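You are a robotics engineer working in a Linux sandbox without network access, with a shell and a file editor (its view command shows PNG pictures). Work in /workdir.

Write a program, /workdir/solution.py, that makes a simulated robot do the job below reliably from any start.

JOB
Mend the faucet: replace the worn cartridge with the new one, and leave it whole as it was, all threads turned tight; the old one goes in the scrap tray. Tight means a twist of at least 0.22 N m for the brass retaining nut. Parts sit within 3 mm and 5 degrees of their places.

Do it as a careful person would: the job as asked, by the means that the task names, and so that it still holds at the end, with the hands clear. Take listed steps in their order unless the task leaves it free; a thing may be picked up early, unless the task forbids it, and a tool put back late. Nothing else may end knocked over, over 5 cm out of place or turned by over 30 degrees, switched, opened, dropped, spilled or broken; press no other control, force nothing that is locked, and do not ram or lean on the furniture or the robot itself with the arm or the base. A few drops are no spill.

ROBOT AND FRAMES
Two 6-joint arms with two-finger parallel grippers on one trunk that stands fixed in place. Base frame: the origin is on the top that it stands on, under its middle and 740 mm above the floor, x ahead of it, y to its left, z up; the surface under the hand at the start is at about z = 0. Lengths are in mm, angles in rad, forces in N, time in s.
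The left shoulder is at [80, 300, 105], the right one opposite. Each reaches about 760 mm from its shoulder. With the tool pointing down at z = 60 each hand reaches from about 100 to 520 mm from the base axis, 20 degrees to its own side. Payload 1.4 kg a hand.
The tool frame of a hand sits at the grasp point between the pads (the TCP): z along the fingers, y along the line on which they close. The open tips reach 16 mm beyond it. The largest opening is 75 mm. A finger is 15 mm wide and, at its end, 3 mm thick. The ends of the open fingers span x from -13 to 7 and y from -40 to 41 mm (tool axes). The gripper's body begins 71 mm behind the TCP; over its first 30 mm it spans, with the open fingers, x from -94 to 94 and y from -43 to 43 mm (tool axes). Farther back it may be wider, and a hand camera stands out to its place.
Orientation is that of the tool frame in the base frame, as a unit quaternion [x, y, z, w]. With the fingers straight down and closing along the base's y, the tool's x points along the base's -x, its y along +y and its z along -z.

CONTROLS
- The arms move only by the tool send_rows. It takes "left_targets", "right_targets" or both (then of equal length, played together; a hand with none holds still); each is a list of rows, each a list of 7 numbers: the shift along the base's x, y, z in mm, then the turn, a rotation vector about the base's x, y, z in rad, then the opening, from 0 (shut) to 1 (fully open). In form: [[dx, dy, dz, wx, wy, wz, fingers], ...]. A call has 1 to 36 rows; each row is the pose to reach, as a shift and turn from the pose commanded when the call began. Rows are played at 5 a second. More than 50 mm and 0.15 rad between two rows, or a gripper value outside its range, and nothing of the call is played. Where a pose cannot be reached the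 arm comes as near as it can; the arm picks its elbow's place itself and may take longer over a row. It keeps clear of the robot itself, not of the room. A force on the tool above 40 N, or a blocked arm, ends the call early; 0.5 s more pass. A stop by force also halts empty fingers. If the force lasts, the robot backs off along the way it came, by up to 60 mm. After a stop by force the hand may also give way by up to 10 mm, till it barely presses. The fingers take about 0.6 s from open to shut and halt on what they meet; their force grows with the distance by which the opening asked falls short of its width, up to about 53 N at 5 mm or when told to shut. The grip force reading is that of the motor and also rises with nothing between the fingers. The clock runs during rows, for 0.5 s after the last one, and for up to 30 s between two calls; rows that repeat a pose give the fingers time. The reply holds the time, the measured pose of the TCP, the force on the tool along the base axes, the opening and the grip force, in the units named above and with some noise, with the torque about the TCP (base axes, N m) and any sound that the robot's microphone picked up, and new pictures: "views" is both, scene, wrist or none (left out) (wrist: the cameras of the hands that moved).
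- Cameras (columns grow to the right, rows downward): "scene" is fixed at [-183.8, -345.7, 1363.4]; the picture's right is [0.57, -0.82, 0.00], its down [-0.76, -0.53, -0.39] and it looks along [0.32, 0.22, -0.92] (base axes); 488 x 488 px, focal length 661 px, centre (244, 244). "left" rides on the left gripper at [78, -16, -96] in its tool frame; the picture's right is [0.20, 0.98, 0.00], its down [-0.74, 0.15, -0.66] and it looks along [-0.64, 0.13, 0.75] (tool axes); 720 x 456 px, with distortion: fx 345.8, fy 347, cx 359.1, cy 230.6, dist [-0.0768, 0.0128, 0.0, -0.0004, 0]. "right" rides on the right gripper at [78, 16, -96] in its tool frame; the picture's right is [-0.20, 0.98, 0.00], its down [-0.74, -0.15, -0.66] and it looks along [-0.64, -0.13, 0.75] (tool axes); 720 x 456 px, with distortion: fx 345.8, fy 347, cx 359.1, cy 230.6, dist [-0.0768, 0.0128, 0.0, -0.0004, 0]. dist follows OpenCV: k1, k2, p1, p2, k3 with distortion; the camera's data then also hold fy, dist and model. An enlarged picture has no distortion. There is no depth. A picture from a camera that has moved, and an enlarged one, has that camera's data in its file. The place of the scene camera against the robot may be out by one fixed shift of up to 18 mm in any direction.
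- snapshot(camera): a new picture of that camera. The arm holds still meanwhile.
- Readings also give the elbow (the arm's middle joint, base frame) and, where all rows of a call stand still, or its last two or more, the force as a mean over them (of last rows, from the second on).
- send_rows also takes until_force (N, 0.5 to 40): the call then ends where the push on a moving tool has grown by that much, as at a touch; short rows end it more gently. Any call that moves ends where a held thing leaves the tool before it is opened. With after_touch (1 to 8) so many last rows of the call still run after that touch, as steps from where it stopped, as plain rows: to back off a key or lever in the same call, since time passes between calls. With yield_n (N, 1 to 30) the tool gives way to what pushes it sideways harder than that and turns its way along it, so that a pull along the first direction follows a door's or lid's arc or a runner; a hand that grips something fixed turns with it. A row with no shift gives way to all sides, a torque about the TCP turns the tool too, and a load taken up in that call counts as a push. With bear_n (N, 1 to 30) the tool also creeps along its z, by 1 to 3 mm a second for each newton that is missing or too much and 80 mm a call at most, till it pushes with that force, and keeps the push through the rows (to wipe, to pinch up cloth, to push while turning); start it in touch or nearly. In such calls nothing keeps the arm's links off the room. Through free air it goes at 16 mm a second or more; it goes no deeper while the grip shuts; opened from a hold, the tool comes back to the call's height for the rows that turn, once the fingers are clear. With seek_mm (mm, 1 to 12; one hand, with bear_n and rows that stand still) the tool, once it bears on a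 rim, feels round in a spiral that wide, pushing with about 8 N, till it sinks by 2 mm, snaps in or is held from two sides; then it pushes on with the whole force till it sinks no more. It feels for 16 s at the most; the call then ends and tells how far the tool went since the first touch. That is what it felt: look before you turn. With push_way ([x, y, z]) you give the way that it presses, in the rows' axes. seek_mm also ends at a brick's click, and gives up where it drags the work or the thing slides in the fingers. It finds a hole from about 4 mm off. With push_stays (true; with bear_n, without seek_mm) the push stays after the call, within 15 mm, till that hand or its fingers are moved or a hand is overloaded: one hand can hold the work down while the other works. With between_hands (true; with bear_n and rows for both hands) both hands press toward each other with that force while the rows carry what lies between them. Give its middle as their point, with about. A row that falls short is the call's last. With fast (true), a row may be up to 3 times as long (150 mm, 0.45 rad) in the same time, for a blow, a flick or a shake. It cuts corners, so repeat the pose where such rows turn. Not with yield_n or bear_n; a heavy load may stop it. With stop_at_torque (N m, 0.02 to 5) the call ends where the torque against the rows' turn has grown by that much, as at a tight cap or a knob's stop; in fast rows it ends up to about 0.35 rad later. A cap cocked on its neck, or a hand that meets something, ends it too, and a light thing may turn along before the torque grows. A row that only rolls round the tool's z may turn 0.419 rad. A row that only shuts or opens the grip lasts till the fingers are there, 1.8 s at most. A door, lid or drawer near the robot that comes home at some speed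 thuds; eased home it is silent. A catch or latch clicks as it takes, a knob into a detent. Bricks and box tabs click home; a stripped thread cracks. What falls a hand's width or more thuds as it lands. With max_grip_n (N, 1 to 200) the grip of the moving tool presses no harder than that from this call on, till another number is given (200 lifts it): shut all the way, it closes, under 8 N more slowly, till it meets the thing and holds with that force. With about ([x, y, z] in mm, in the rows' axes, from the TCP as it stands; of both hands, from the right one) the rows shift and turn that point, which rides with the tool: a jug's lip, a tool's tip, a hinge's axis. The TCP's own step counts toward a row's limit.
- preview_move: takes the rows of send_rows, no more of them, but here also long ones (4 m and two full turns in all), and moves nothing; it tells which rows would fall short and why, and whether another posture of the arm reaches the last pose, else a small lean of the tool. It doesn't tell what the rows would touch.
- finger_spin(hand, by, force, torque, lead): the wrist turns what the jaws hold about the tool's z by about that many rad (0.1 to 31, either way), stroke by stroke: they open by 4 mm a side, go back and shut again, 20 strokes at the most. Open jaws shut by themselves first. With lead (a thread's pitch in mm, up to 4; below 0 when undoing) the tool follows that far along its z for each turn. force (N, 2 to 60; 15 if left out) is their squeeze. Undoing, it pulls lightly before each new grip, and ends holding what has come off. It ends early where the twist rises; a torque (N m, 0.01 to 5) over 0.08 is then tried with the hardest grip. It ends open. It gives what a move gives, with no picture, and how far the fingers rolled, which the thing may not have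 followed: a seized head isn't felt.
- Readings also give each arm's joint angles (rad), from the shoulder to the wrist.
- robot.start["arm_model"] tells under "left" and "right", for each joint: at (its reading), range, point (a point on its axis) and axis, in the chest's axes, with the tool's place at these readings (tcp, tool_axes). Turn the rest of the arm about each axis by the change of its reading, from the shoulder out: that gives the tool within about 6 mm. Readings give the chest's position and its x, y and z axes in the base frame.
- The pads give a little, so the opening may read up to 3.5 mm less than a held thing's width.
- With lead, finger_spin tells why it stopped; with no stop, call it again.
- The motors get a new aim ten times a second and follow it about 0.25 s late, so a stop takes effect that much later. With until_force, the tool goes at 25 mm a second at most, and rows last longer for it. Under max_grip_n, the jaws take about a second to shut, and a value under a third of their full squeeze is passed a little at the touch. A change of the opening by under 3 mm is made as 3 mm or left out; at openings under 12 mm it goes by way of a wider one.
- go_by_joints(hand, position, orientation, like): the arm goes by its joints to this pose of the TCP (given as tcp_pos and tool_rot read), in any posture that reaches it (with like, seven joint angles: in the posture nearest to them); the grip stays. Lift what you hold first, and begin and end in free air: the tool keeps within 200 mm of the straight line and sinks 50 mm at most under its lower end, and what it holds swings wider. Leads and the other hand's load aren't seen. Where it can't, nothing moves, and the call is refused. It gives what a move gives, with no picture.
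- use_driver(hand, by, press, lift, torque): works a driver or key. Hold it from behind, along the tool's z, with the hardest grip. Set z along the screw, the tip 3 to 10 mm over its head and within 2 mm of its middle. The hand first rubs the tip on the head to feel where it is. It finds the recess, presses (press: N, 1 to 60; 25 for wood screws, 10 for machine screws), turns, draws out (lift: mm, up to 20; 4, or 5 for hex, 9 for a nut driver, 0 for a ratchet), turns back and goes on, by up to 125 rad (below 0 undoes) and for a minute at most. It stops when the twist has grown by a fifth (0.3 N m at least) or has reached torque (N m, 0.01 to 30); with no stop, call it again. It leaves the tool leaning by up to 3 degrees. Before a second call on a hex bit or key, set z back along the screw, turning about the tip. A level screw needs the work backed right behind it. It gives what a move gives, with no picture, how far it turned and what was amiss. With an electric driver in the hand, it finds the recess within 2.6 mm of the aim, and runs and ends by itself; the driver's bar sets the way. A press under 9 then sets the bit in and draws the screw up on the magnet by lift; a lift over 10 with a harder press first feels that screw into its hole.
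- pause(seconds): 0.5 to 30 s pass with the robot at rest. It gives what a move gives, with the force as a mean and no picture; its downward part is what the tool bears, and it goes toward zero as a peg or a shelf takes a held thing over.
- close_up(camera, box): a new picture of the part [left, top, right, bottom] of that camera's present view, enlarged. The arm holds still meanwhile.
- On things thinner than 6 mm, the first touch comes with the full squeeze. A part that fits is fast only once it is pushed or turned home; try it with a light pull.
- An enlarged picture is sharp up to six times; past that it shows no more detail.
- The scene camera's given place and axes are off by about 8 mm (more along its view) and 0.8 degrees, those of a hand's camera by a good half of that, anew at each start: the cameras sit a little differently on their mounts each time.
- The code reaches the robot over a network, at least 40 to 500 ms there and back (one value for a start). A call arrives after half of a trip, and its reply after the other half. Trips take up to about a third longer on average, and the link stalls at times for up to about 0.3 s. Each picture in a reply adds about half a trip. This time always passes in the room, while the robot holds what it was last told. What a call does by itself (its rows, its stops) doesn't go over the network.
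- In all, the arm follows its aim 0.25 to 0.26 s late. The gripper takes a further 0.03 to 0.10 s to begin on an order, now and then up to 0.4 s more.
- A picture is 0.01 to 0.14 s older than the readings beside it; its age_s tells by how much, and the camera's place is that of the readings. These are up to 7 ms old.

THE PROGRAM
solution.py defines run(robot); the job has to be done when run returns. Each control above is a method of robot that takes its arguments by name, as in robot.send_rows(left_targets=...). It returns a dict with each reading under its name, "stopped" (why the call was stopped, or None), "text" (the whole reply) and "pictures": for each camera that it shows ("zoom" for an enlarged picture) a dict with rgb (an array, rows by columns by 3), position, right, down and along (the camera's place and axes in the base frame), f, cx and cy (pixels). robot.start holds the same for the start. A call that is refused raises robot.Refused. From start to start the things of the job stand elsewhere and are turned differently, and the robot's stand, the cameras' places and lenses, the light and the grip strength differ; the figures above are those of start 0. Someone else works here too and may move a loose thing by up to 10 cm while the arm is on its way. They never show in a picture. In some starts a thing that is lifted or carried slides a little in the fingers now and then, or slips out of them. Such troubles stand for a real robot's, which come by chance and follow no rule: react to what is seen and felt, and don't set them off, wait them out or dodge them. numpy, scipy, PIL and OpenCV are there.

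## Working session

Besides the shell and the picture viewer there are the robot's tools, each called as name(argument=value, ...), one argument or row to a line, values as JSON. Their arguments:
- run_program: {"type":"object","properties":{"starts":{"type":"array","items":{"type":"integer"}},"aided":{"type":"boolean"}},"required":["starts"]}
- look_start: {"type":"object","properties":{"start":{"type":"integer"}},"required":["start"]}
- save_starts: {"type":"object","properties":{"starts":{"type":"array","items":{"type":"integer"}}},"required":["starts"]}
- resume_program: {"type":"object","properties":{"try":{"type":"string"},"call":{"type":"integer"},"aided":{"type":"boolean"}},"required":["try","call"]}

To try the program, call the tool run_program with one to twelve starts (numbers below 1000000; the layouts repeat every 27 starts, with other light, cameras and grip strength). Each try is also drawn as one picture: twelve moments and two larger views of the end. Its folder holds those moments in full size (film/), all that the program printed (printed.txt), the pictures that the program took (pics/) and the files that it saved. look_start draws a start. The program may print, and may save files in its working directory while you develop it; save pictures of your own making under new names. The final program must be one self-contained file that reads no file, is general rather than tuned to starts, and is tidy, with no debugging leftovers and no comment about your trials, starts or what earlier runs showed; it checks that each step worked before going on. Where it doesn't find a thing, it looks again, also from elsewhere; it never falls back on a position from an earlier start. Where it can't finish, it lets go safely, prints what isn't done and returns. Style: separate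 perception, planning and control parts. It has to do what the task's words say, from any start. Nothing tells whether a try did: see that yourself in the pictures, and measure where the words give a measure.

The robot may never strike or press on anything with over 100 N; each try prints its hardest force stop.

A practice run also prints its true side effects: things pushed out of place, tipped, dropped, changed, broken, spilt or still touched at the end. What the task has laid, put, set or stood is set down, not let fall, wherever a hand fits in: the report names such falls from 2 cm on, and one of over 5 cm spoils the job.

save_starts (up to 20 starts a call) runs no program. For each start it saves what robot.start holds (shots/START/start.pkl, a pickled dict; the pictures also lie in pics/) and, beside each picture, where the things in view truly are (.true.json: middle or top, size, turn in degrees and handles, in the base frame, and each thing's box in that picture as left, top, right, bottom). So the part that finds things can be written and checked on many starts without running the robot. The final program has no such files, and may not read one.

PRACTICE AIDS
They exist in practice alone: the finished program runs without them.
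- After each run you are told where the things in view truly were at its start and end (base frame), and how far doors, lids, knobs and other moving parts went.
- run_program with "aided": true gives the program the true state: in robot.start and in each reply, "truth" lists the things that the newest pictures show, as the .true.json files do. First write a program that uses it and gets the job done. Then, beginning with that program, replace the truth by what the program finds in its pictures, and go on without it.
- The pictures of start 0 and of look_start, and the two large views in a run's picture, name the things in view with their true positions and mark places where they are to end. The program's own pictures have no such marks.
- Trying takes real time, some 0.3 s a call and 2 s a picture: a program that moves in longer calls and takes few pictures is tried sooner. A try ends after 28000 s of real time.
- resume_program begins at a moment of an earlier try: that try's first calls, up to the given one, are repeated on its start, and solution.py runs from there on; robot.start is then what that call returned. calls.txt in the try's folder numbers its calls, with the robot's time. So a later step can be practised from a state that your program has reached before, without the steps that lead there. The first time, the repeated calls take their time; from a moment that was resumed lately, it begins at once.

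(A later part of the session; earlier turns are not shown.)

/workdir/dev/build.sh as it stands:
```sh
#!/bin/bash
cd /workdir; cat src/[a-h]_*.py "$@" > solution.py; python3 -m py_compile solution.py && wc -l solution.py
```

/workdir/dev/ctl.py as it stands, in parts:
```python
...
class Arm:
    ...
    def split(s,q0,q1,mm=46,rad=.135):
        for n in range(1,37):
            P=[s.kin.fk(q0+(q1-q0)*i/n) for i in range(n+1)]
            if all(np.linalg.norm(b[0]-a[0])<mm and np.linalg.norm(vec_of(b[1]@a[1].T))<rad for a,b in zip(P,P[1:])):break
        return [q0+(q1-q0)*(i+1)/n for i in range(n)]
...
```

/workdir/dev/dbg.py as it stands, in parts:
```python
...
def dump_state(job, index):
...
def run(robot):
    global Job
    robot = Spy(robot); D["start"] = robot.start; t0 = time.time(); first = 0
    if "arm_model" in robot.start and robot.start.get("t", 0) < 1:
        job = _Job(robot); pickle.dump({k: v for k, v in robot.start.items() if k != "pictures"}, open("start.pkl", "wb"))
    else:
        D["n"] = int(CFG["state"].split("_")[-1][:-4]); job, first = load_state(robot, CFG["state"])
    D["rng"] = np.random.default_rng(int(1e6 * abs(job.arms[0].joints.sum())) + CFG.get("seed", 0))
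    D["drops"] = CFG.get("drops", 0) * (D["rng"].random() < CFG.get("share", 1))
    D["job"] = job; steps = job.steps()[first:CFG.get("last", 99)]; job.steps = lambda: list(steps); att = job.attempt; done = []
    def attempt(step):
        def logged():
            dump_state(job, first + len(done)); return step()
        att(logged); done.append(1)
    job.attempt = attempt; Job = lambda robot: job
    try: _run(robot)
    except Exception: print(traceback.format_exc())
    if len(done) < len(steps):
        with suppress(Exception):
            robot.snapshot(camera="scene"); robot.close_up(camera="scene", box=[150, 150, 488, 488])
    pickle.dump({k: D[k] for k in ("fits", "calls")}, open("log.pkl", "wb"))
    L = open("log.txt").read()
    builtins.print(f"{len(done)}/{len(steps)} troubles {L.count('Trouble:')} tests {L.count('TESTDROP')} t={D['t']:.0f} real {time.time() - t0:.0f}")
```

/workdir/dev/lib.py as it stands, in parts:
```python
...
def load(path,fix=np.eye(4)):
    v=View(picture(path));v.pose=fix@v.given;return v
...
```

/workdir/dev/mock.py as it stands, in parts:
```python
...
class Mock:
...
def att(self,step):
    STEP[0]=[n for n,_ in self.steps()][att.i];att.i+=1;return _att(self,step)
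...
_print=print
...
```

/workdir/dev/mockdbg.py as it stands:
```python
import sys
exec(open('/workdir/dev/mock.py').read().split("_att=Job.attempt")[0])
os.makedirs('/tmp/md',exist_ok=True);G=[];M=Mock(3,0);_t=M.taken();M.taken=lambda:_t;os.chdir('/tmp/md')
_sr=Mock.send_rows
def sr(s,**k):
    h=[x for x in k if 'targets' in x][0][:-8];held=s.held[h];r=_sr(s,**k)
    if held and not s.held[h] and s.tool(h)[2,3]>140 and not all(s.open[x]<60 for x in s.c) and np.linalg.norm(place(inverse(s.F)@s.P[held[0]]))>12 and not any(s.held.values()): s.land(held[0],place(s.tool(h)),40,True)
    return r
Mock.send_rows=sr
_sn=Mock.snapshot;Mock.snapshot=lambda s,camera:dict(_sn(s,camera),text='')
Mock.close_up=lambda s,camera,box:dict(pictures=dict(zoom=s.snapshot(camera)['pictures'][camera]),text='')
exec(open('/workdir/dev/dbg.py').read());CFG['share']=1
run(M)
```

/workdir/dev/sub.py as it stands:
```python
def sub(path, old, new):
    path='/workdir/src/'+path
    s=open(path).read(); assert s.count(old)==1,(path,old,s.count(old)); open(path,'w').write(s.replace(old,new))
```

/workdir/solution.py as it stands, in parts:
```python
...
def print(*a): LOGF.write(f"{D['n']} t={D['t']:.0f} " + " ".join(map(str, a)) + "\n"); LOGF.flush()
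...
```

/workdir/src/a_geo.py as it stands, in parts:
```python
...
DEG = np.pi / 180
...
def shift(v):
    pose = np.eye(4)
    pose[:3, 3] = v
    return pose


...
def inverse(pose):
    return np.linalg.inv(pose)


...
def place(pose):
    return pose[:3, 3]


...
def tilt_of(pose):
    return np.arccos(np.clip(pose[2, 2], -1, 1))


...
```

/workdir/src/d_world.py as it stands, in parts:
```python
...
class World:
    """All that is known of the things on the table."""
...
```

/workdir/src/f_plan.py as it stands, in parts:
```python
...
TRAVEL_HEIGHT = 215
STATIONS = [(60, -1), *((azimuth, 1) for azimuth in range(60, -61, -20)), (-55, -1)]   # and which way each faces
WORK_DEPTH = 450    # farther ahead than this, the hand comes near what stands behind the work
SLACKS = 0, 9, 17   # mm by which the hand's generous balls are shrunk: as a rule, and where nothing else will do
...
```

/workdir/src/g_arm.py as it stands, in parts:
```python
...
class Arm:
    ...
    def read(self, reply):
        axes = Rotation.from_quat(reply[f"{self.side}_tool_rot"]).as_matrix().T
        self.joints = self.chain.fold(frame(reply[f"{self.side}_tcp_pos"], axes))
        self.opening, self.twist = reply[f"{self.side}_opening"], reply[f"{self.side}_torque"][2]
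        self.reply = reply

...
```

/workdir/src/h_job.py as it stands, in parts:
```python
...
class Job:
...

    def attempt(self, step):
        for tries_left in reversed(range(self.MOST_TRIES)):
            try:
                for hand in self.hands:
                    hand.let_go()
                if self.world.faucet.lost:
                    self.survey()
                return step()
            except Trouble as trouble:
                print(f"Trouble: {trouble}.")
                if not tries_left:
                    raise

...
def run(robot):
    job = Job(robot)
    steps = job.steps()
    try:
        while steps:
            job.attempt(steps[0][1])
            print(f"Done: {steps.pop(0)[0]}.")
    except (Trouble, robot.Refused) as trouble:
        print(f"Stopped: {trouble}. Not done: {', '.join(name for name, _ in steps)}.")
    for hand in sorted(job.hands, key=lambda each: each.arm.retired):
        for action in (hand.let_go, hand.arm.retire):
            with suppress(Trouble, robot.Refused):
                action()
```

```bash
cd /workdir && sed -n 1,164p dev/mock.py | cut -c1-260
```

```text
import sys
exec(open('/workdir/dev/lib.py').read())
class Refused(Exception): pass
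class Mock:
    Refused=Refused
    def __init__(s,n,seed=0):
        s.start=start(n);s.T=T=truth_of(n);s.F=F=T['F'];s.rng=rng=np.random.default_rng(n+seed*100);s.t=0;s.calls=0;s.pics=0;s.mingap=(1e9,'')
        s.c={h:Chain(s.start['arm_model'][h],shift([0,0,105])) for h in('left','right')}
        s.cmd={h:tool_of(s.start,h) for h in s.c};s.q={h:s.c[h].fold(s.cmd[h]) for h in s.c};s.open={h:75. for h in s.c};s.held={h:None for h in s.c};s.tw=0
        s.mount={h:inverse(s.cmd[h])@View(s.start['pictures'][h]).given for h in s.c}
        c=T['new cartridge'];a=rng.uniform(0,6.28)
        C=shift(c['centre'])@turn(Z*a)@turn(Y*c['tilt']*DEG)@shift(-Z*116.5)
        s.P=dict(lever=F.copy(),dome=F.copy(),nut=F@turn(Z*rng.uniform(0,6)),worn=F.copy(),new=C);s.spin=rng.uniform(0,6.28)
        s.K=dict(lever=Lever,dome=Dome,nut=Nut,worn=Cartridge,new=Cartridge);s.turns=4.;s.snapped={'lever','dome','worn'}
        t=T['scrap tray'];s.tray=shift(np.array(t['centre'])*[1,1,0])@turn(Z*t['yaw']*DEG)
        s.seed=seed;s.first=C;s.n=n;s.rows=0;s.slips=sorted(rng.integers(5,420,3 if seed else 0));s.moves=list(rng.integers(3,12,1 if seed else 0));s.events=[];s.far=0;s.armgap=999
    def land(s,n,near,far,fall):
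        K=s.K[n];rng=s.rng
        for _ in range(300):
            xy=(near+rng.uniform(0,far)*heading(rng.uniform(0,6.3)))*(1,1,0);f=carry(inverse(s.F),xy);d=SLAB.distance(f+15*Z);far+=.5
            if np.hypot(*f[:2])<56 or abs(d)<20 and d>-14.9 or -20<max(abs(f[0]+70)-120,abs(f[1]-40)-90)<22 or xy[0]<110 or xy[0]>450 or abs(xy[1])>500 or min(np.linalg.norm(xy-c.base) for c in s.c.values())<130: continue
            if any(np.linalg.norm((carry(s.P[m],s.K[m].solids[0].middle)-xy)[:2])<48 for m in s.P if m!=n): continue
            break
        FALLS=[y for x,y in K.falls[1:]];g=30*(d<0);i=rng.integers(0 if K is not Cartridge else 1,len(FALLS)+1) if fall else 0;a=rng.uniform(0,6.3)
        if i==0: s.P[n]=shift(xy+g*Z)@turn(Z*a)@K.rest
        else:
            L=K.solids[0];h=L.top-L.middle[2] if FALLS[i-1]==180 else L.radius
            s.P[n]=shift(xy+(g+h)*Z)@turn(Z*a)@turn(Y*FALLS[i-1]*DEG)@(np.eye(4) if K is Lever else turn(Z*rng.uniform(0,6)))@shift(-L.middle)
        s.snapped.discard(n);s.events.append(f"{n}{'' if i==0 else FALLS[i-1]}@{xy[0]:.0f},{xy[1]:.0f},{g}");G.append('<'+s.events[-1]+'>')
    def taken(s):
        if os.path.exists(f'dev/taken/{s.n}.npy'): return np.load(f'dev/taken/{s.n}.npy')
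        m=np.zeros(GRID.shape[:2],bool)
        def rect(p,a,b): m[np.all(np.abs(carry(inverse(p),GRID)[...,:2])<(a/2+10,b/2+10),-1)]=True
        rect(s.tray,110,150);rect(s.F@shift([-70,40,0]),260,200);rect(s.first@shift(Z*116)*np.array([[0,0,0,1]]*4)+np.diag([1,1,1,0]),80,80)
        for k,a,b in(('spare part board',90,90),('leaflet',420,193)):
            if k in s.T: rect(shift(s.T[k]['centre'])@turn(Z*s.T[k]['yaw']*DEG),a,b)
        m|=(GRID[...,1]>490)|(GRID[...,1]<-550)|(GRID[...,0]<100)
        return m
    def reply(s,stopped=None,text=''):
        r=dict(t=s.t,stopped=stopped,text=text,pictures={})
        for h,c in s.c.items():
            p=c.unfold(s.q[h])[2];r[h+'_tcp_pos']=place(p);r[h+'_tool_rot']=Rotation.from_matrix(p[:3,:3]).as_quat();r[h+'_opening']=s.open[h];r[h+'_torque']=[0,0,s.tw];r[h+'_joint angles']=[0]*7;r[h+'_ft_force']=[0]*3;r[h+'_gripper_force']=0
        return r
    def tool(s,h): return s.c[h].unfold(s.q[h])[2]
    def go_by_joints(s,hand,position,orientation,like):
        s.cmd[hand]=frame(position,Rotation.from_quat(orientation).as_matrix().T);s.q[hand]=s.c[hand].fold(s.cmd[hand]);s.calls+=1;s.t+=1;return s.reply()
    def send_rows(s,views,fast=False,stop_at_torque=None,**k):
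        (key,rows),=k.items();h=key.split('_')[0];c=s.c[h];o=s.cmd[h];s.calls+=1;s.t+=.9;text='';assert len(rows)<=36;prev=o
        for row in rows:
            s.t+=.2;s.cmd[h]=p=moved(o,np.array(row[:6]));d=difference(p,prev);prev=p
            assert np.linalg.norm(d[:3])<=50*(1+2*fast) and np.linalg.norm(d[3:])<=.15*(1+2*fast),d
            a=c.fold(p)+np.array([0,-1,-2.5,0,0,0])*1e-3;assert np.isfinite(a).all()
            old=s.tool(h);s.q[h]=np.clip(s.q[h],a-Arm.FRICTION-300*Arm.FRICTION_PER_MM,a+Arm.FRICTION+300*Arm.FRICTION_PER_MM);tool=s.tool(h);s.tw=0
            if row[6]>0 and s.held[h]:
                n=s.held[h][0];s.held[h]=None
                if n=='nut' and s.turns<=0 and np.linalg.norm(place(inverse(s.F)@s.P[n]))<9: s.P[n]=raised(s.F@turn(Z*yaw_of(inverse(s.F)@s.P[n])),6)
            if row[6]>0: s.open[h]=row[6]*75
            elif not s.held[h]:
                s.open[h]=0;s.t+=.6
                for n in s.P:
                    x=carry(inverse(s.P[n])@tool,PAD);K=s.K[n]
                    top=(inverse(s.P[n])@tool)[2,2]<-.55
                    if np.hypot(*x[:2])<5 and (K.tips+2<x[2]<K.tips+12 if top else abs(x[2]-K.waist[0])<5):
                        s.held[h]=(n,inverse(tool)@s.P[n]);s.open[h]=K.width if top else K.waist[1]
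                        if n=='nut' and top:
                            e=wrap(facing_of(inverse(s.P[n])@tool)-np.pi/6,np.pi/3)
                            if abs(e)>.2: print('   nut gripped off flats',e);s.open[h]=36
                        break
            if s.held[h] and np.linalg.norm(place(tool)-place(old))>3 and not(s.held[h][0]=='nut' and s.turns>0 and np.linalg.norm(place(inverse(s.F)@s.P['nut']))<9) and not all(s.held.values()):
                s.rows+=1
                if s.slips and s.rows>=s.slips[0]:
                    s.slips.pop(0);n=s.held[h][0];s.held[h]=None;s.open[h]=0;s.land(n,place(tool),60,True);s.cmd[h]=tool
                    return s.reply('the held thing left the tool')
            if s.held[h]:
                n,g=s.held[h];K=s.K[n];new=tool@g;L=inverse(s.F)@new;L0=inverse(s.F)@s.P[n];dz=0;stop=False;da=wrap(yaw_of(L)-yaw_of(L0));cut=0
                on=np.hypot(*carry(L0,Z*125)[:2])<8 and L[2,3]<K.gates[0]-7 and tilt_of(L)<.5
                if on:
                    lift=carry(L,Z*125)[2]-125
                    if n=='nut':
                        if s.turns>0 or(lift<6.5 and da<-.05):
                            s.turns=max(s.turns-da/2/np.pi,0);dz=6-1.5*s.turns-lift if s.turns>0 else 0
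                            if s.turns>4.0001: cut=(s.turns-4)*2*np.pi;s.turns=4.
                        else: dz=max(6-lift,0)
                    else:
                        if n=='new':
                            s.spin+=da
                            if n not in s.snapped and abs(wrap(s.spin))<6*DEG and lift<3: s.snapped.add(n)
                            if n in s.snapped and wrap(s.spin)>4*DEG: cut=4*DEG-wrap(s.spin);s.spin=4*DEG
                        elif lift<-20 and n not in s.snapped: s.snapped.add(n);text='heard: snap'
                        if lift>6: s.snapped.discard(n)
                        dz=max((0 if n in s.snapped else K.landing)-lift,0)
                else:
                    low=min(carry(new,[[0,0,-K.rest[2,3]],[0,0,110] if K is Cartridge else [0,0,150]])[:,2]-[0 if tilt_of(new)<.5 else 17,17 if K is Cartridge else -99]) if n!='lever' else carry(new,[0,-18,144])[2]
                    if tilt_of(new)>.5 and K is not Cartridge: low=carry(new,K.solids[0].middle)[2]-10
                    dz=max((4 if np.linalg.norm(place(new)[:2]-place(s.tray)[:2])<80 else 0)-low,0)
                if dz or cut:
                    if on: tool=s.F@raised(turn(Z*(yaw_of(L)+cut)),lift+dz)@inverse(g) if np.isfinite(c.fold(s.F@raised(turn(Z*(yaw_of(L)+cut)),lift+dz)@inverse(g))).all() else tool
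                    else: tool=raised(tool,dz)
                    s.q[h]=c.fold(tool);s.tw=8*cut
                s.P[n]=tool@g
                if stop_at_torque and abs(s.tw)>stop_at_torque: s.cmd[h]=tool;return s.reply('the torque grew')
            obs=[([NOZZLE]+FAUCET,s.F),([POLE],HOME)]+[(s.K[n].solids,s.P[n]) for n in s.P]
            g=clearance(s.tool(h),obs)
            B=[carry(s.tool(k),HAND_BALLS[:,:3]) for k in s.c];s.far=max(s.far,round((B[1][:,0]+HAND_BALLS[:,3]).max()) if s.calls>20 and s.tool('right')[1,3]<-330 else 0)
            s.armgap=min(s.armgap,round((np.linalg.norm(B[0][:,None]-B[1],axis=2)-HAND_BALLS[:,3]-HAND_BALLS[:,3:]).min()))
            if g<s.mingap[0]: s.mingap=(round(g,1),len(G),h[0],min((clearance(s.tool(h),[o]),k) for k,o in zip(['table','faucet','pole',*s.P],[([],HOME),*obs]))[1],s.held[h] and s.held[h][0],place(s.tool(h)).round())
        return s.reply(text=text)
    def snapshot(s,camera):
        s.pics+=1;s.t+=.6;p=s.tool(camera)@s.mount[camera];d=dict(s.start['pictures'][camera]);d.update(position=place(p),right=p[:3,0],down=p[:3,1],along=p[:3,2]);return dict(pictures={camera:d})
    def close_up(s,camera,box): return dict(pictures=dict(zoom=s.snapshot(camera)['pictures'][camera]))
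STEP=['']
def fake_locate(self,solids,guesses,reach,depth,spread,others=(),tries=3):
    if SLAB in solids: return M.F,.8
    g=guesses[0];mid=middle_of(solids)
    d,n=min((np.linalg.norm(carry(M.P[n],mid)-carry(g,mid)),n) for n in M.P if M.K[n].solids is solids)
    if d>reach+depth+8 or M.P[n][:3,2]@g[:3,2]<.8: return g,.1
    p=M.P[n]
    if n=='nut': e=yaw_of(inverse(p)@g);p=p@turn(Z*(e-wrap(e,np.pi/3)))
    elif n!='lever': p=p@turn(Z*yaw_of(inverse(p)@g))
    return p,.8
Sight.locate=fake_locate;HandCamera.calibrate=lambda *a:None
find_faucet=lambda sights,solids:(M.F,.8,sights[4]);find_tray=lambda sights:M.tray;clutter=lambda s:M.taken();coloured_cells=lambda g,c:np.linalg.norm((GRID-place(M.P['new']@shift(Z*100)))[...,:2],axis=2)<20
def key(part): return part.name.split()[0]
def suspects(self,part,sight,earlier):
    p=carry(M.P[key(part)],part.solids[0].middle);v=sight.views[0];u=v.project(p)
    return [p] if v.shows(u,25) and sight.open_pixels()[int(u[1]),int(u[0])] else []
World.suspects=suspects
def identify(self,part,sight,point):
    p=M.P[key(part)]
    if np.linalg.norm(part.bulk_at(p)-point)>40: return None,0.
    if part.name in('lever','nut'): return p,.8
    return max((p@turn(Z*a) for a in np.arange(0,6.28,.03)),key=lambda q:-q[2,0]),.8
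World.identify=identify
_vp=viewpoints
def viewpoints(w,c,e,p,st):
    o=_vp(w,c,e,p,st)
    if not o or gaps_between(*o)[1]<.2: G.append(f'VP{p.round()}{o and gaps_between(*o)[1]:.1f}' if o else f'NOVP{p.round()}')
    return o
_pick=Handler.pick
def pick(self,part,grip):
    M.picks=getattr(M,'picks',0)+1
    if M.moves and M.picks>=M.moves[0] and part.middle[2]<70: M.moves.pop();M.land(key(part),part.middle,100,False)
    return _pick(self,part,grip)
Handler.pick=pick
_att=Job.attempt
def att(self,step):
    STEP[0]=[n for n,_ in self.steps()][att.i];att.i+=1;return _att(self,step)
Job.attempt=att
_print=print
def print(*a,**k):
    if not str(a[0]).startswith(('Done','Trouble: a part slipped')) and 'not where it was' not in a[0]: _print('  ',STEP[0],':',*a,**k)
_grasp=Handler.grasp
def grasp(self,part,grip,**k):
    G.append(f"{self.arm.side[0]}{part.name[0]}{round(np.arccos(np.clip(-grip.tool[2,2],-1,1))/DEG)}"+('H' if k else ''));return _grasp(self,part,grip,**k)
Handler.grasp=grasp
_sd=Handler.set_down
def sd(self,part,goal):
    p=carry(goal,part.solids[0].middle);G.append(f"({p[0]:.0f},{p[1]:.0f})");return _sd(self,part,goal)
Handler.set_down=sd
if __name__=='__main__':
  for n in map(int,sys.argv[2:]):
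    M=Mock(n,int(sys.argv[1]));att.i=0;G=[];t=time.time();run(M)
    ok=M.turns>3.9 and len(M.snapped)==3 and np.linalg.norm((carry(M.P['worn'],Z*100)-place(M.tray))[:2])<80
    _print(n,'OK' if ok else 'FAIL','%.0fs'%(time.time()-t),'t=%.0f'%M.t,float(M.mingap[0]),M.far,M.armgap,' '.join(G),*([M.mingap[1:],G[M.mingap[1]-2:M.mingap[1]+1]] if M.mingap[0]<-5 else []),flush=True)
```

```bash
cd /workdir && cat > /tmp/tr.py <<'EOF'
import sys,traceback
sys.argv=['x']
exec(open('/workdir/dev/mock.py').read().split("if __name__")[0])
_g=World.gauge
def g(s,part,sight):
    if part.name.startswith('new'): _print([f.name for f in traceback.extract_stack()][-4:-1],place(inverse(M.F)@M.P['new']@shift(Z*125))-Z*125,'%.0f'%(tilt_of(M.P['new'])/DEG),M.held['left'] is not None or M.held['right'] is not None,M.snapped)
    return _g(s,part,sight)
World.gauge=g
M=Mock(21,4);att.i=0;G=[];run(M)
EOF
python3 /tmp/tr.py
```

```text
['put_in_new_cartridge', 'stand_by', 'gauge'] [-0.04 -0.03  4.  ] 0 False set()
['attempt', 'put_in_new_cartridge', 'gauge'] [0. 0. 4.] 0 True set()
['attempt', 'put_in_new_cartridge', 'gauge'] [-0.  0.  0.] 0 True {'new'}
['put_in_new_cartridge', 'check_seat', 'gauge'] [0.94 2.58 0.01] 0 False {'new'}
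['put_in_new_cartridge', 'check_seat', 'gauge'] [0.94 2.58 0.01] 0 False {'new'}
['put_in_new_cartridge', 'check_seat', 'gauge'] [0.94 2.58 0.01] 0 False {'new'}
```

```bash
cd /workdir && sed -i 's/Mock(21,4)/Mock(22,4)/' /tmp/tr.py && python3 /tmp/tr.py; cat src/e_chain.py | sed -n 1,90p
```

```text
['put_in_new_cartridge', 'stand_by', 'gauge'] [-0. -0.  4.] 0 False set()
['put_in_new_cartridge', 'stand_by', 'gauge'] [ -54.22  -69.59 -108.  ] 90 False set()
   put the new cartridge in : Trouble: the new cartridge is not to be seen on the faucet.
['put_in_new_cartridge', 'stand_by', 'gauge'] [-0. -0.  4.] 0 False set()
['attempt', 'put_in_new_cartridge', 'gauge'] [-0. -0. -0.] 0 True {'new'}
['put_in_new_cartridge', 'check_seat', 'gauge'] [-2.64 -0.89  0.  ] 0 False {'new'}
['put_in_new_cartridge', 'check_seat', 'gauge'] [-2.64 -0.89  0.  ] 0 False {'new'}
['put_in_new_cartridge', 'check_seat', 'gauge'] [-2.64 -0.89  0.  ] 0 False {'new'}


# ============================================================================
# Planning: kinematics, calibration, grips, routes and parking places
# ============================================================================

class Chain:
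    """An arm with a turning base, three pitch joints and a wrist that tilts and rolls.

    `offsets` are what the joints' true angles differ from their readings. The methods
    take and give readings, and poses of where the tool truly is.
    """

    def __init__(self, model, chest):
        used = [i for i, axis in enumerate(model["axis"]) if any(axis)]
        self.zero, self.limits, points, axes = (np.array(model[k])[used] for k in ("at", "range", "point", "axis"))
        self.points, self.axes = carry(chest, points), unit(axes) @ chest[:3, :3].T
        self.tool = chest @ frame(model["tcp"], model["tool_axes"])
        self.offsets = np.zeros(6)
        self.limits[0], self.limits[2, 0] = (-1.55, 1.55), 0.5    # the arm stays ahead of the post, its elbow bent
        hanging = np.array([0, *self.zero[1:3], np.pi - self.zero[1:3].sum(), np.pi / 2, 0])
        self.zero, (self.points, self.axes, self.tool) = hanging, self.unfold(hanging)
        self.base = self.points[0] * (1, 1, 0)
        self.wrist = np.array([*self.points[5, :2], self.points[4, 2]])

    def unfold(self, angles):
        """Points and axes of the joints, and the tool's pose, at these true angles."""
        motion, points, axes = np.eye(4), [], []
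        for point, axis, angle in zip(self.points, self.axes, angles - self.zero):
            points.append(carry(motion, point))
            axes.append(motion[:3, :3] @ axis)
            motion = motion @ turn(axis * angle, point)
        return np.array(points), np.array(axes), motion @ self.tool

    def fold(self, pose):
        """The true angles that put the tool at this pose; NaN where it is too far."""
        motion = pose @ inverse(self.tool)
        out = carry(motion, self.wrist) - self.points[0]
        r = turn(-Z * bearing(out)) @ motion
        pitch, tilt, roll = np.arctan2(r[0, 2], r[2, 2]), -np.arcsin(r[1, 2]), np.arctan2(r[1, 0], r[1, 1])
        first, upper, fore, last = (complex(x, -z) for x, _, z in np.diff([*self.points[:4], self.wrist], axis=0))
        span = complex(np.hypot(*out[:2]), -out[2]) - first - last * np.exp(1j * pitch)
        cosine = (abs(span) ** 2 - abs(upper) ** 2 - abs(fore) ** 2) / (2 * abs(upper * fore))
        if abs(cosine) > 1:
            return np.full(6, np.nan)
        elbow = np.arccos(cosine) - np.angle(fore / upper)
        shoulder = np.angle(span / (upper + fore * np.exp(1j * elbow)))
        turns = [bearing(out), shoulder, elbow, wrap(pitch - shoulder - elbow), tilt, roll]
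        return self.zero + turns * np.sign(self.axes.sum(1))

    def pose_at(self, joints):
        return self.unfold(joints + self.offsets)[2]

    def joints_for(self, pose):
        return self.fold(pose) - self.offsets

    def jacobian(self, joints, point):
        points, axes, _ = self.unfold(joints + self.offsets)
        return np.vstack([np.cross(axes, point - points).T, axes.T])

    def margin(self, pose):
        """How far the joints stay from their limits at this pose."""
        joints = self.joints_for(pose)
        return np.nan_to_num(min(*(joints - self.limits[:, 0]), *(self.limits[:, 1] - joints)), nan=-1)

    def outward(self, point):
        return bearing(point - self.base)

    def within_reach(self, pose, pivot=(0, 0, 0)):
        """The pose, leaning outward about a point of the tool by as little as wrist and elbow need."""
        axis = heading(self.outward(carry(pose @ inverse(self.tool), self.wrist)) - np.pi / 2)
        for lean in np.arange(0, 1.2, 0.005):
            leaning = turn(axis * lean, carry(pose, pivot)) @ pose
            elbow, wrist = self.joints_for(leaning)[2:4]
            if elbow >= self.limits[2, 0] + 0.03 and wrist <= self.limits[3, 1] - 0.03:
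                return leaning
        raise Trouble("a pose is out of reach")


def hand_pose(position, facing, lean=0.0):
    """The hand with its camera looking toward `facing` and its tips leaning that way by `lean`."""
    return shift(position) @ turn(Z * facing) @ turn(Y * (np.pi - lean))


def facing_of(tool):
    return bearing(tool[:3, 1]) - np.pi / 2
```

```bash
cd /workdir && cat src/a_geo.py; sed -n 110,200p src/d_find.py; awk 'length>120{print FILENAME": "FNR": "length}' src/*.py
```

```text
"""Mend a faucet: swap its worn cartridge for the new one and put it together again.

The file has five parts: geometry, perception, planning, control and the job.
Poses are 4 x 4 matrices; lengths are in mm and angles in rad.
"""
import itertools
from contextlib import suppress

import cv2
import numpy as np
from scipy.spatial import ConvexHull
from scipy.spatial.transform import Rotation

# ============================================================================
# Geometry
# ============================================================================

X, Y, Z = np.eye(3)
DEG = np.pi / 180
HOME = np.eye(4)
ALL_ROUND = np.arange(0, 360, 15) * DEG


def unit(v):
    v = np.asarray(v, float)
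    return v / np.maximum(np.linalg.norm(v, axis=-1, keepdims=True), 1e-12)


def wrap(angle, period=2 * np.pi):
    return (angle + period / 2) % period - period / 2


def heading(angle):
    return np.array([np.cos(angle), np.sin(angle), 0.0])


def bearing(v):
    return np.arctan2(v[1], v[0])


def shift(v):
    pose = np.eye(4)
    pose[:3, 3] = v
    return pose


def frame(origin, axes):
    pose = shift(origin)
    pose[:3, :3] = Rotation.from_matrix(np.transpose(axes)).as_matrix()
    return pose


def turn(vector, about=(0, 0, 0)):
    """The turn by a rotation vector about a point."""
    pose = np.eye(4)
    pose[:3, :3] = cv2.Rodrigues(np.asarray(vector, float))[0]
    pose[:3, 3] = about - pose[:3, :3] @ np.asarray(about, float)
    return pose


def turn_between(a, b):
    """The rotation vector of the shortest turn from direction a to direction b."""
    axis = np.cross(unit(a), unit(b))
    return unit(axis) * np.arctan2(np.linalg.norm(axis), unit(a) @ unit(b))


def rotation_vector(pose):
    return Rotation.from_matrix(pose[:3, :3]).as_rotvec()


def inverse(pose):
    return np.linalg.inv(pose)


def carry(pose, points):
    return np.asarray(points, float) @ pose[:3, :3].T + pose[:3, 3]


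def place(pose):
    return pose[:3, 3]


def yaw_of(pose):
    return np.arctan2(pose[1, 0] - pose[0, 1], pose[0, 0] + pose[1, 1])


def tilt_of(pose):
    return np.arccos(np.clip(pose[2, 2], -1, 1))


def difference(a, b):
    """Shift and rotation vector, in base axes, that lead from pose b to pose a."""
    return np.r_[place(a) - place(b), rotation_vector(a @ inverse(b))]


def gaps_between(a, b):
    """The distance and the angle between two poses."""
    return np.linalg.norm(difference(a, b).reshape(2, 3), axis=1)


def are_alike(a, b):
    return np.all(gaps_between(a, b) < (25, 0.4))


def moved(pose, step):
    """The pose after a shift and a turn about its own origin, both in base axes."""
    return shift(step[:3]) @ turn(step[3:], place(pose)) @ pose


def blend(a, b, share):
    return moved(a, difference(b, a) * share)


def raised(pose, lift):
    return shift(Z * lift) @ pose


def turns_of(pose, angles):
    return [turn(Z * angle, place(pose)) @ pose for angle in angles]


class Trouble(Exception):
    """A step did not work out."""


def mean_of(maps, unseen):
    seen = np.isfinite(maps).sum(0)
    return np.where(seen > 0, np.nansum(maps, 0) / np.maximum(seen, 1), unseen)


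def grid_pose(row, column, yaw):
    return shift(GRID[row, column]) @ turn(Z * yaw)


def match_rectangle(evidence, width, length):
    """Middle and yaw of the rectangle that best fits a grid of evidence from -1 to 1."""
    offsets = np.stack(np.meshgrid(*[np.arange(-180, 181, CELL)] * 2, 0.0), -1)[:, :, 0]
    best = (-np.inf, None)
    for yaw in np.arange(0, 180, 5) * DEG:
        beyond = (np.abs(carry(turn(-Z * yaw), offsets)[..., :2]) - (width / 2, length / 2)).max(-1)
        kernel = np.select([beyond < 0, beyond < 20], [1.0, -1.0])
        score = cv2.filter2D(evidence, -1, kernel, borderType=cv2.BORDER_CONSTANT)
        if score.max() > best[0]:
            best = score.max(), grid_pose(*np.unravel_index(score.argmax(), score.shape), yaw)
    return best[1]


def dark_and_grey(sight):
    view = sight.pictures[0]
    light = view.log[..., 0]
    bright = np.percentile(light[sight.open_pixels() > 0], 90)
    return (light < bright - 0.45) & (sight.tint() @ (-1, 1) > 0.17)


def find_faucet(sights, solids):
    """The faucet, found by its dark slab: (pose, share of outline found, sight)."""
    slabs = [2 * sight.from_above(dark_and_grey(sight), 30) - 1 for sight in sights]
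    middle = match_rectangle(mean_of(slabs, -0.3), 240, 180)
    fits = [(None, 0.0, None)]
    for yaws in ((0, 180), (90, 270), (20, 200, -20, 160), (70, 250, 110, 290)):
        for slab in turns_of(middle, np.array(yaws) * DEG):
            guesses = [pose @ shift(-SLAB.middle * (1, 1, 0)) for pose in turns_of(slab, np.arange(-8, 9, 4) * DEG)]
            fits += [(*sight.locate(solids, guesses, 48, 24, ROUGH, tries=4), sight)
                     for sight in sights if sight.shows(carry(guesses[2], Z * 100))]
        if best_of(fits)[1] > 0.6:
            break
    return best_of(fits)


def find_tray(sights):
    """The pose of the red tray, or None."""
    red = mean_of([2 * sight.from_above(sight.tint() @ (1, 0.5) > 0.28, 20) - 1 for sight in sights], 0.0)
    tray = match_rectangle(red, 110, 150)
    inside = np.all(np.abs(carry(inverse(tray), GRID)[..., :2]) < (50, 70), -1)
    return tray if np.mean(red[inside]) > 0.4 else None


def coloured_cells(sight, colour):
    return sight.from_above(sight.coloured(colour), 0) > 0.5


def changed_cells(sight, earlier):
    """The grid cells that look different than in an earlier sight from the same posture."""
    now, then = (np.dstack([each.from_above(each.pictures[0].log[..., k], 0) for k in range(3)])
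                 for each in (sight, earlier))
    now -= np.nanmedian(now - then, axis=(0, 1))
    above = now - cv2.dilate(np.nan_to_num(then, nan=np.inf), None)
    below = cv2.erode(np.nan_to_num(then, nan=-np.inf), None) - now
    return np.maximum(above, below).max(2) > 0.14


def spots_in(cells):
    """The middles of part-sized patches of grid cells."""
    density, spots = cv2.GaussianBlur(cells.astype(np.float32), (0, 0), 10 / CELL), []
    while density.max() > 0.25:
        spots.append(GRID[np.unravel_index(density.argmax(), density.shape)])
        density[np.linalg.norm(GRID - spots[-1], axis=2) < 36] = 0
    return spots


def busy_pixels(sight):
    """Long sharp edges, and colours other than the table's."""
    view = sight.pictures[0]
    smooth = cv2.GaussianBlur(view.log.mean(2), (0, 0), 0.7)
    slopes = [(1500 * cv2.Sobel(smooth, -1, *d, scale=1 / 8)).astype(np.int16) for d in ((1, 0), (0, 1))]
    _, labels, stats, _ = cv2.connectedComponentsWithStats(cv2.Canny(*slopes, 28, 60, L2gradient=True))
    edges = (labels > 0) & (stats[:, 2:4].max(1) > 18)[labels]
    return cv2.dilate((edges | (np.linalg.norm(sight.tint(), axis=2) > 0.22)).astype(np.uint8), np.ones((15, 15)))


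def clutter(sights):
    """The grid cells that are not bare table, or that none of the sights shows."""
    return mean_of([sight.from_above(busy_pixels(sight), 5) for sight in sights], 1.0) > 0.55
```

```bash
cd /workdir && bash dev/build.sh && cat > dev/lint.py <<'EOF'
import ast,re,collections
s=open('/workdir/solution.py').read();t=ast.parse(s)
words=collections.Counter(re.findall(r'[A-Za-z_]\w*',s))
for n in ast.walk(t):
    if isinstance(n,(ast.FunctionDef,ast.ClassDef)) and words[n.name]<2: print('unused',n.name)
    if isinstance(n,ast.Name) and isinstance(n.ctx,ast.Store) and words[n.id]<2: print('unused var',n.id,n.lineno)
    if isinstance(n,ast.Attribute) and isinstance(n.ctx,ast.Store) and len(re.findall(r'\.'+n.attr+r'\b',s))<2: print('unused attr',n.attr)
    if isinstance(n,ast.FunctionDef):
        loads={m.id for m in ast.walk(n) if isinstance(m,ast.Name) and isinstance(m.ctx,ast.Load)}
        st={m.id for m in ast.walk(n) if isinstance(m,ast.Name) and isinstance(m.ctx,ast.Store)}|{a.arg for a in n.args.args}
        if st-loads-{'_','self'}: print('unused local',n.name,st-loads-{'_','self'})
print(len(s.splitlines()),'lines; longest',max(map(len,s.splitlines())))
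EOF
python3 dev/lint.py
```

```text
2117 solution.py
unused run
unused local edges {'eye'}
2117 lines; longest 120
```

```bash
cd /workdir && cat > dev/t55.py <<'EOF'
import pickle,glob,re,sys,numpy as np
for r in sorted(glob.glob('/workdir/runs/%s_start*'%sys.argv[1])):
    try: L=pickle.load(open(r+'/log.pkl','rb'));lines=open(r+'/log.txt',errors='ignore').read().splitlines()
    except Exception: continue
    C={n:c for n,_,c in L['calls']}
    for i,l in enumerate(lines):
        m=re.match(r'(\d+) .*row (\d+) \((\w+) hand\): the held thing left',l)
        if not m: continue
        n=int(m[1]);p=np.round(C[n][m[3]+'_tcp_pos']);prev=[x for x in lines[:i] if 'lift_off' in x or 'take_over' in x][-1].split()
        name=prev[-1] if prev[-1]!='cartridge' else prev[-2];T={'lever':'faucet lever','dome':'chrome dome','nut':'brass retaining nut'}.get(name,name+' cartridge')
        seen=[t for k in sorted(C) if k>n+3 for t in C[k].get('truth') or [] if t['name']==T][:1]
        print(r[-11:],n,'t=%.0f'%C[n]['t'],name,'row',m[2],'at',p,'->',[(t['centre'],t['tilt']) for t in seen],[round(float(np.hypot(*(np.array(t['centre'])-p)[:2]))) for t in seen])
EOF
python3 dev/t55.py '0[23]?'
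```

```text
Traceback (most recent call last):
  File "/workdir/dev/t55.py", line 9, in <module>
    n=int(m[1]);p=np.round(C[n][m[3]+'_tcp_pos']);prev=[x for x in lines[:i] if 'lift_off' in x or 'take_over' in x][-1].split()
                                                       ~~~~~~~~~~~~~~~~~~~~~~~~~~~~~~~~~~~~~~~~~~~~~~~~~~~~~~~~~~~~~^^^^
IndexError: list index out of range
```

```bash
cd /workdir && python3 dev/t55.py '03?'; python3 dev/t55.py '029' 2>&1 | tail -8
```

```text
032_start31 61 t=115 new row 9 at [ 346. -317.   69.] -> [([351.0, -320.0, 18.0], 90)] [6]
032_start35 73 t=113 lever row 4 at [262.  91. 216.] -> [([86.0, 47.0, 11.0], 179)] [181]
032_start35 175 t=284 worn row 8 at [202.  37. 183.] -> [([204.0, 36.0, 117.0], 0)] [2]
032_start39 147 t=291 nut row 6 at [ 293. -128.  219.] -> [([266.0, -142.0, 20.0], 0)] [30]
032_start40 86 t=158 dome row 10 at [ 176. -173.  182.] -> [([172.0, -158.0, 130.0], 0)] [16]
032_start40 141 t=264 dome row 16 at [ 380. -339.  208.] -> [([232.0, -258.0, 14.0], 180)] [169]
032_start40 256 t=491 nut row 8 at [ 176. -181.  190.] -> [([172.0, -158.0, 128.0], 0)] [23]
032_start47 85 t=144 new row 6 at [ 308. -301.  204.] -> [([298.0, -284.0, 18.0], 90)] [20]
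032_start47 255 t=412 new row 5 at [ 236. -208.  216.] -> [([226.0, -171.0, 29.0], 68)] [38]
033_start31 279 t=536 nut row 9 at [ 196. -496.  217.] -> [([126.0, -519.0, 18.0], 104)] [74]
033_start31 340 t=667 nut row 9 at [232. 163.  83.] -> [([231.0, 165.0, 11.0], 0)] [2]
033_start33 113 t=244 lever row 33 at [ 182. -515.   61.] -> [([224.0, -479.0, 11.0], 179)] [55]
033_start33 470 t=972 nut row 13 at [ 294. -245.  181.] -> [([353.0, -222.0, 11.0], 0)] [63]
033_start33 714 t=1388 nut row 10 at [ 248. -151.  224.] -> [([305.0, -141.0, 11.0], 0)] [58]
033_start38 455 t=900 worn row 5 at [364. 447.  61.] -> [([389.0, 439.0, 28.0], 77)] [26]
033_start43 155 t=300 nut row 31 at [ 341. -432.  138.] -> [([401.0, -482.0, 11.0], 0)] [78]
033_start47 239 t=449 nut row 6 at [224. -90. 190.] -> [([226.0, -93.0, 128.0], 0)] [4]
Traceback (most recent call last):
  File "/workdir/dev/t55.py", line 9, in <module>
    n=int(m[1]);p=np.round(C[n][m[3]+'_tcp_pos']);prev=[x for x in lines[:i] if 'lift_off' in x or 'take_over' in x][-1].split()
                                                       ~~~~~~~~~~~~~~~~~~~~~~~~~~~~~~~~~~~~~~~~~~~~~~~~~~~~~~~~~~~~~^^^^
IndexError: list index out of range
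```

```bash
cd /workdir && cat > /tmp/e.py <<'EOF'
exec(open('/workdir/dev/sub.py').read())
sub('h_job.py','''            except Trouble as trouble:
                print(f"Trouble: {trouble}.")''','''            except Exception as trouble:
                print(f"Trouble: {trouble}.")''')
sub('h_job.py','''    except (Trouble, robot.Refused) as trouble:''','''    except Exception as trouble:''')
sub('h_job.py','''            with suppress(Trouble, robot.Refused):''','''            with suppress(Exception):''')
sub('h_job.py','''    def attempt(self, step):
''','''    def attempt(self, step):
        """Do a step. Whatever ends it early, begin it again with empty hands."""
''')
sub('f_plan.py','''STATIONS = [(60, -1), *((azimuth, 1) for azimuth in range(60, -61, -20)), (-55, -1)]   # and which way each faces
''','''# From where an arm looks the table over: its azimuth in degrees, and to which side its camera faces.
STATIONS = [(60, -1), *((azimuth, 1) for azimuth in range(60, -61, -20)), (-55, -1)]
''')
s=open('/workdir/dev/dbg.py').read()
s=s.replace('''            dump_state(job, first + len(done)); return step()
''','''            dump_state(job, first + len(done))
            try: return step()
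            except Trouble: raise
            except Exception: print("BUG", traceback.format_exc()); raise
''').replace('''tests {L.count('TESTDROP')}''','''tests {L.count('TESTDROP')} bugs {L.count('BUG')}''')
open('/workdir/dev/dbg.py','w').write(s)
EOF
python3 /tmp/e.py; echo '{"drops":1,"chance":0.05,"toss":0.25,"share":0.6}' > dev/cfg.json; python3 dev/mockdbg.py 2>&1 | tail -3; grep -a "Trouble\|BUG\|TESTDROP" /tmp/md/log.txt | head; bash dev/build.sh dev/dbg.py; cp -r src bak/src_034
```

```text
10/10 troubles 0 tests 0 bugs 0 t=761 real 10
2249 solution.py
```

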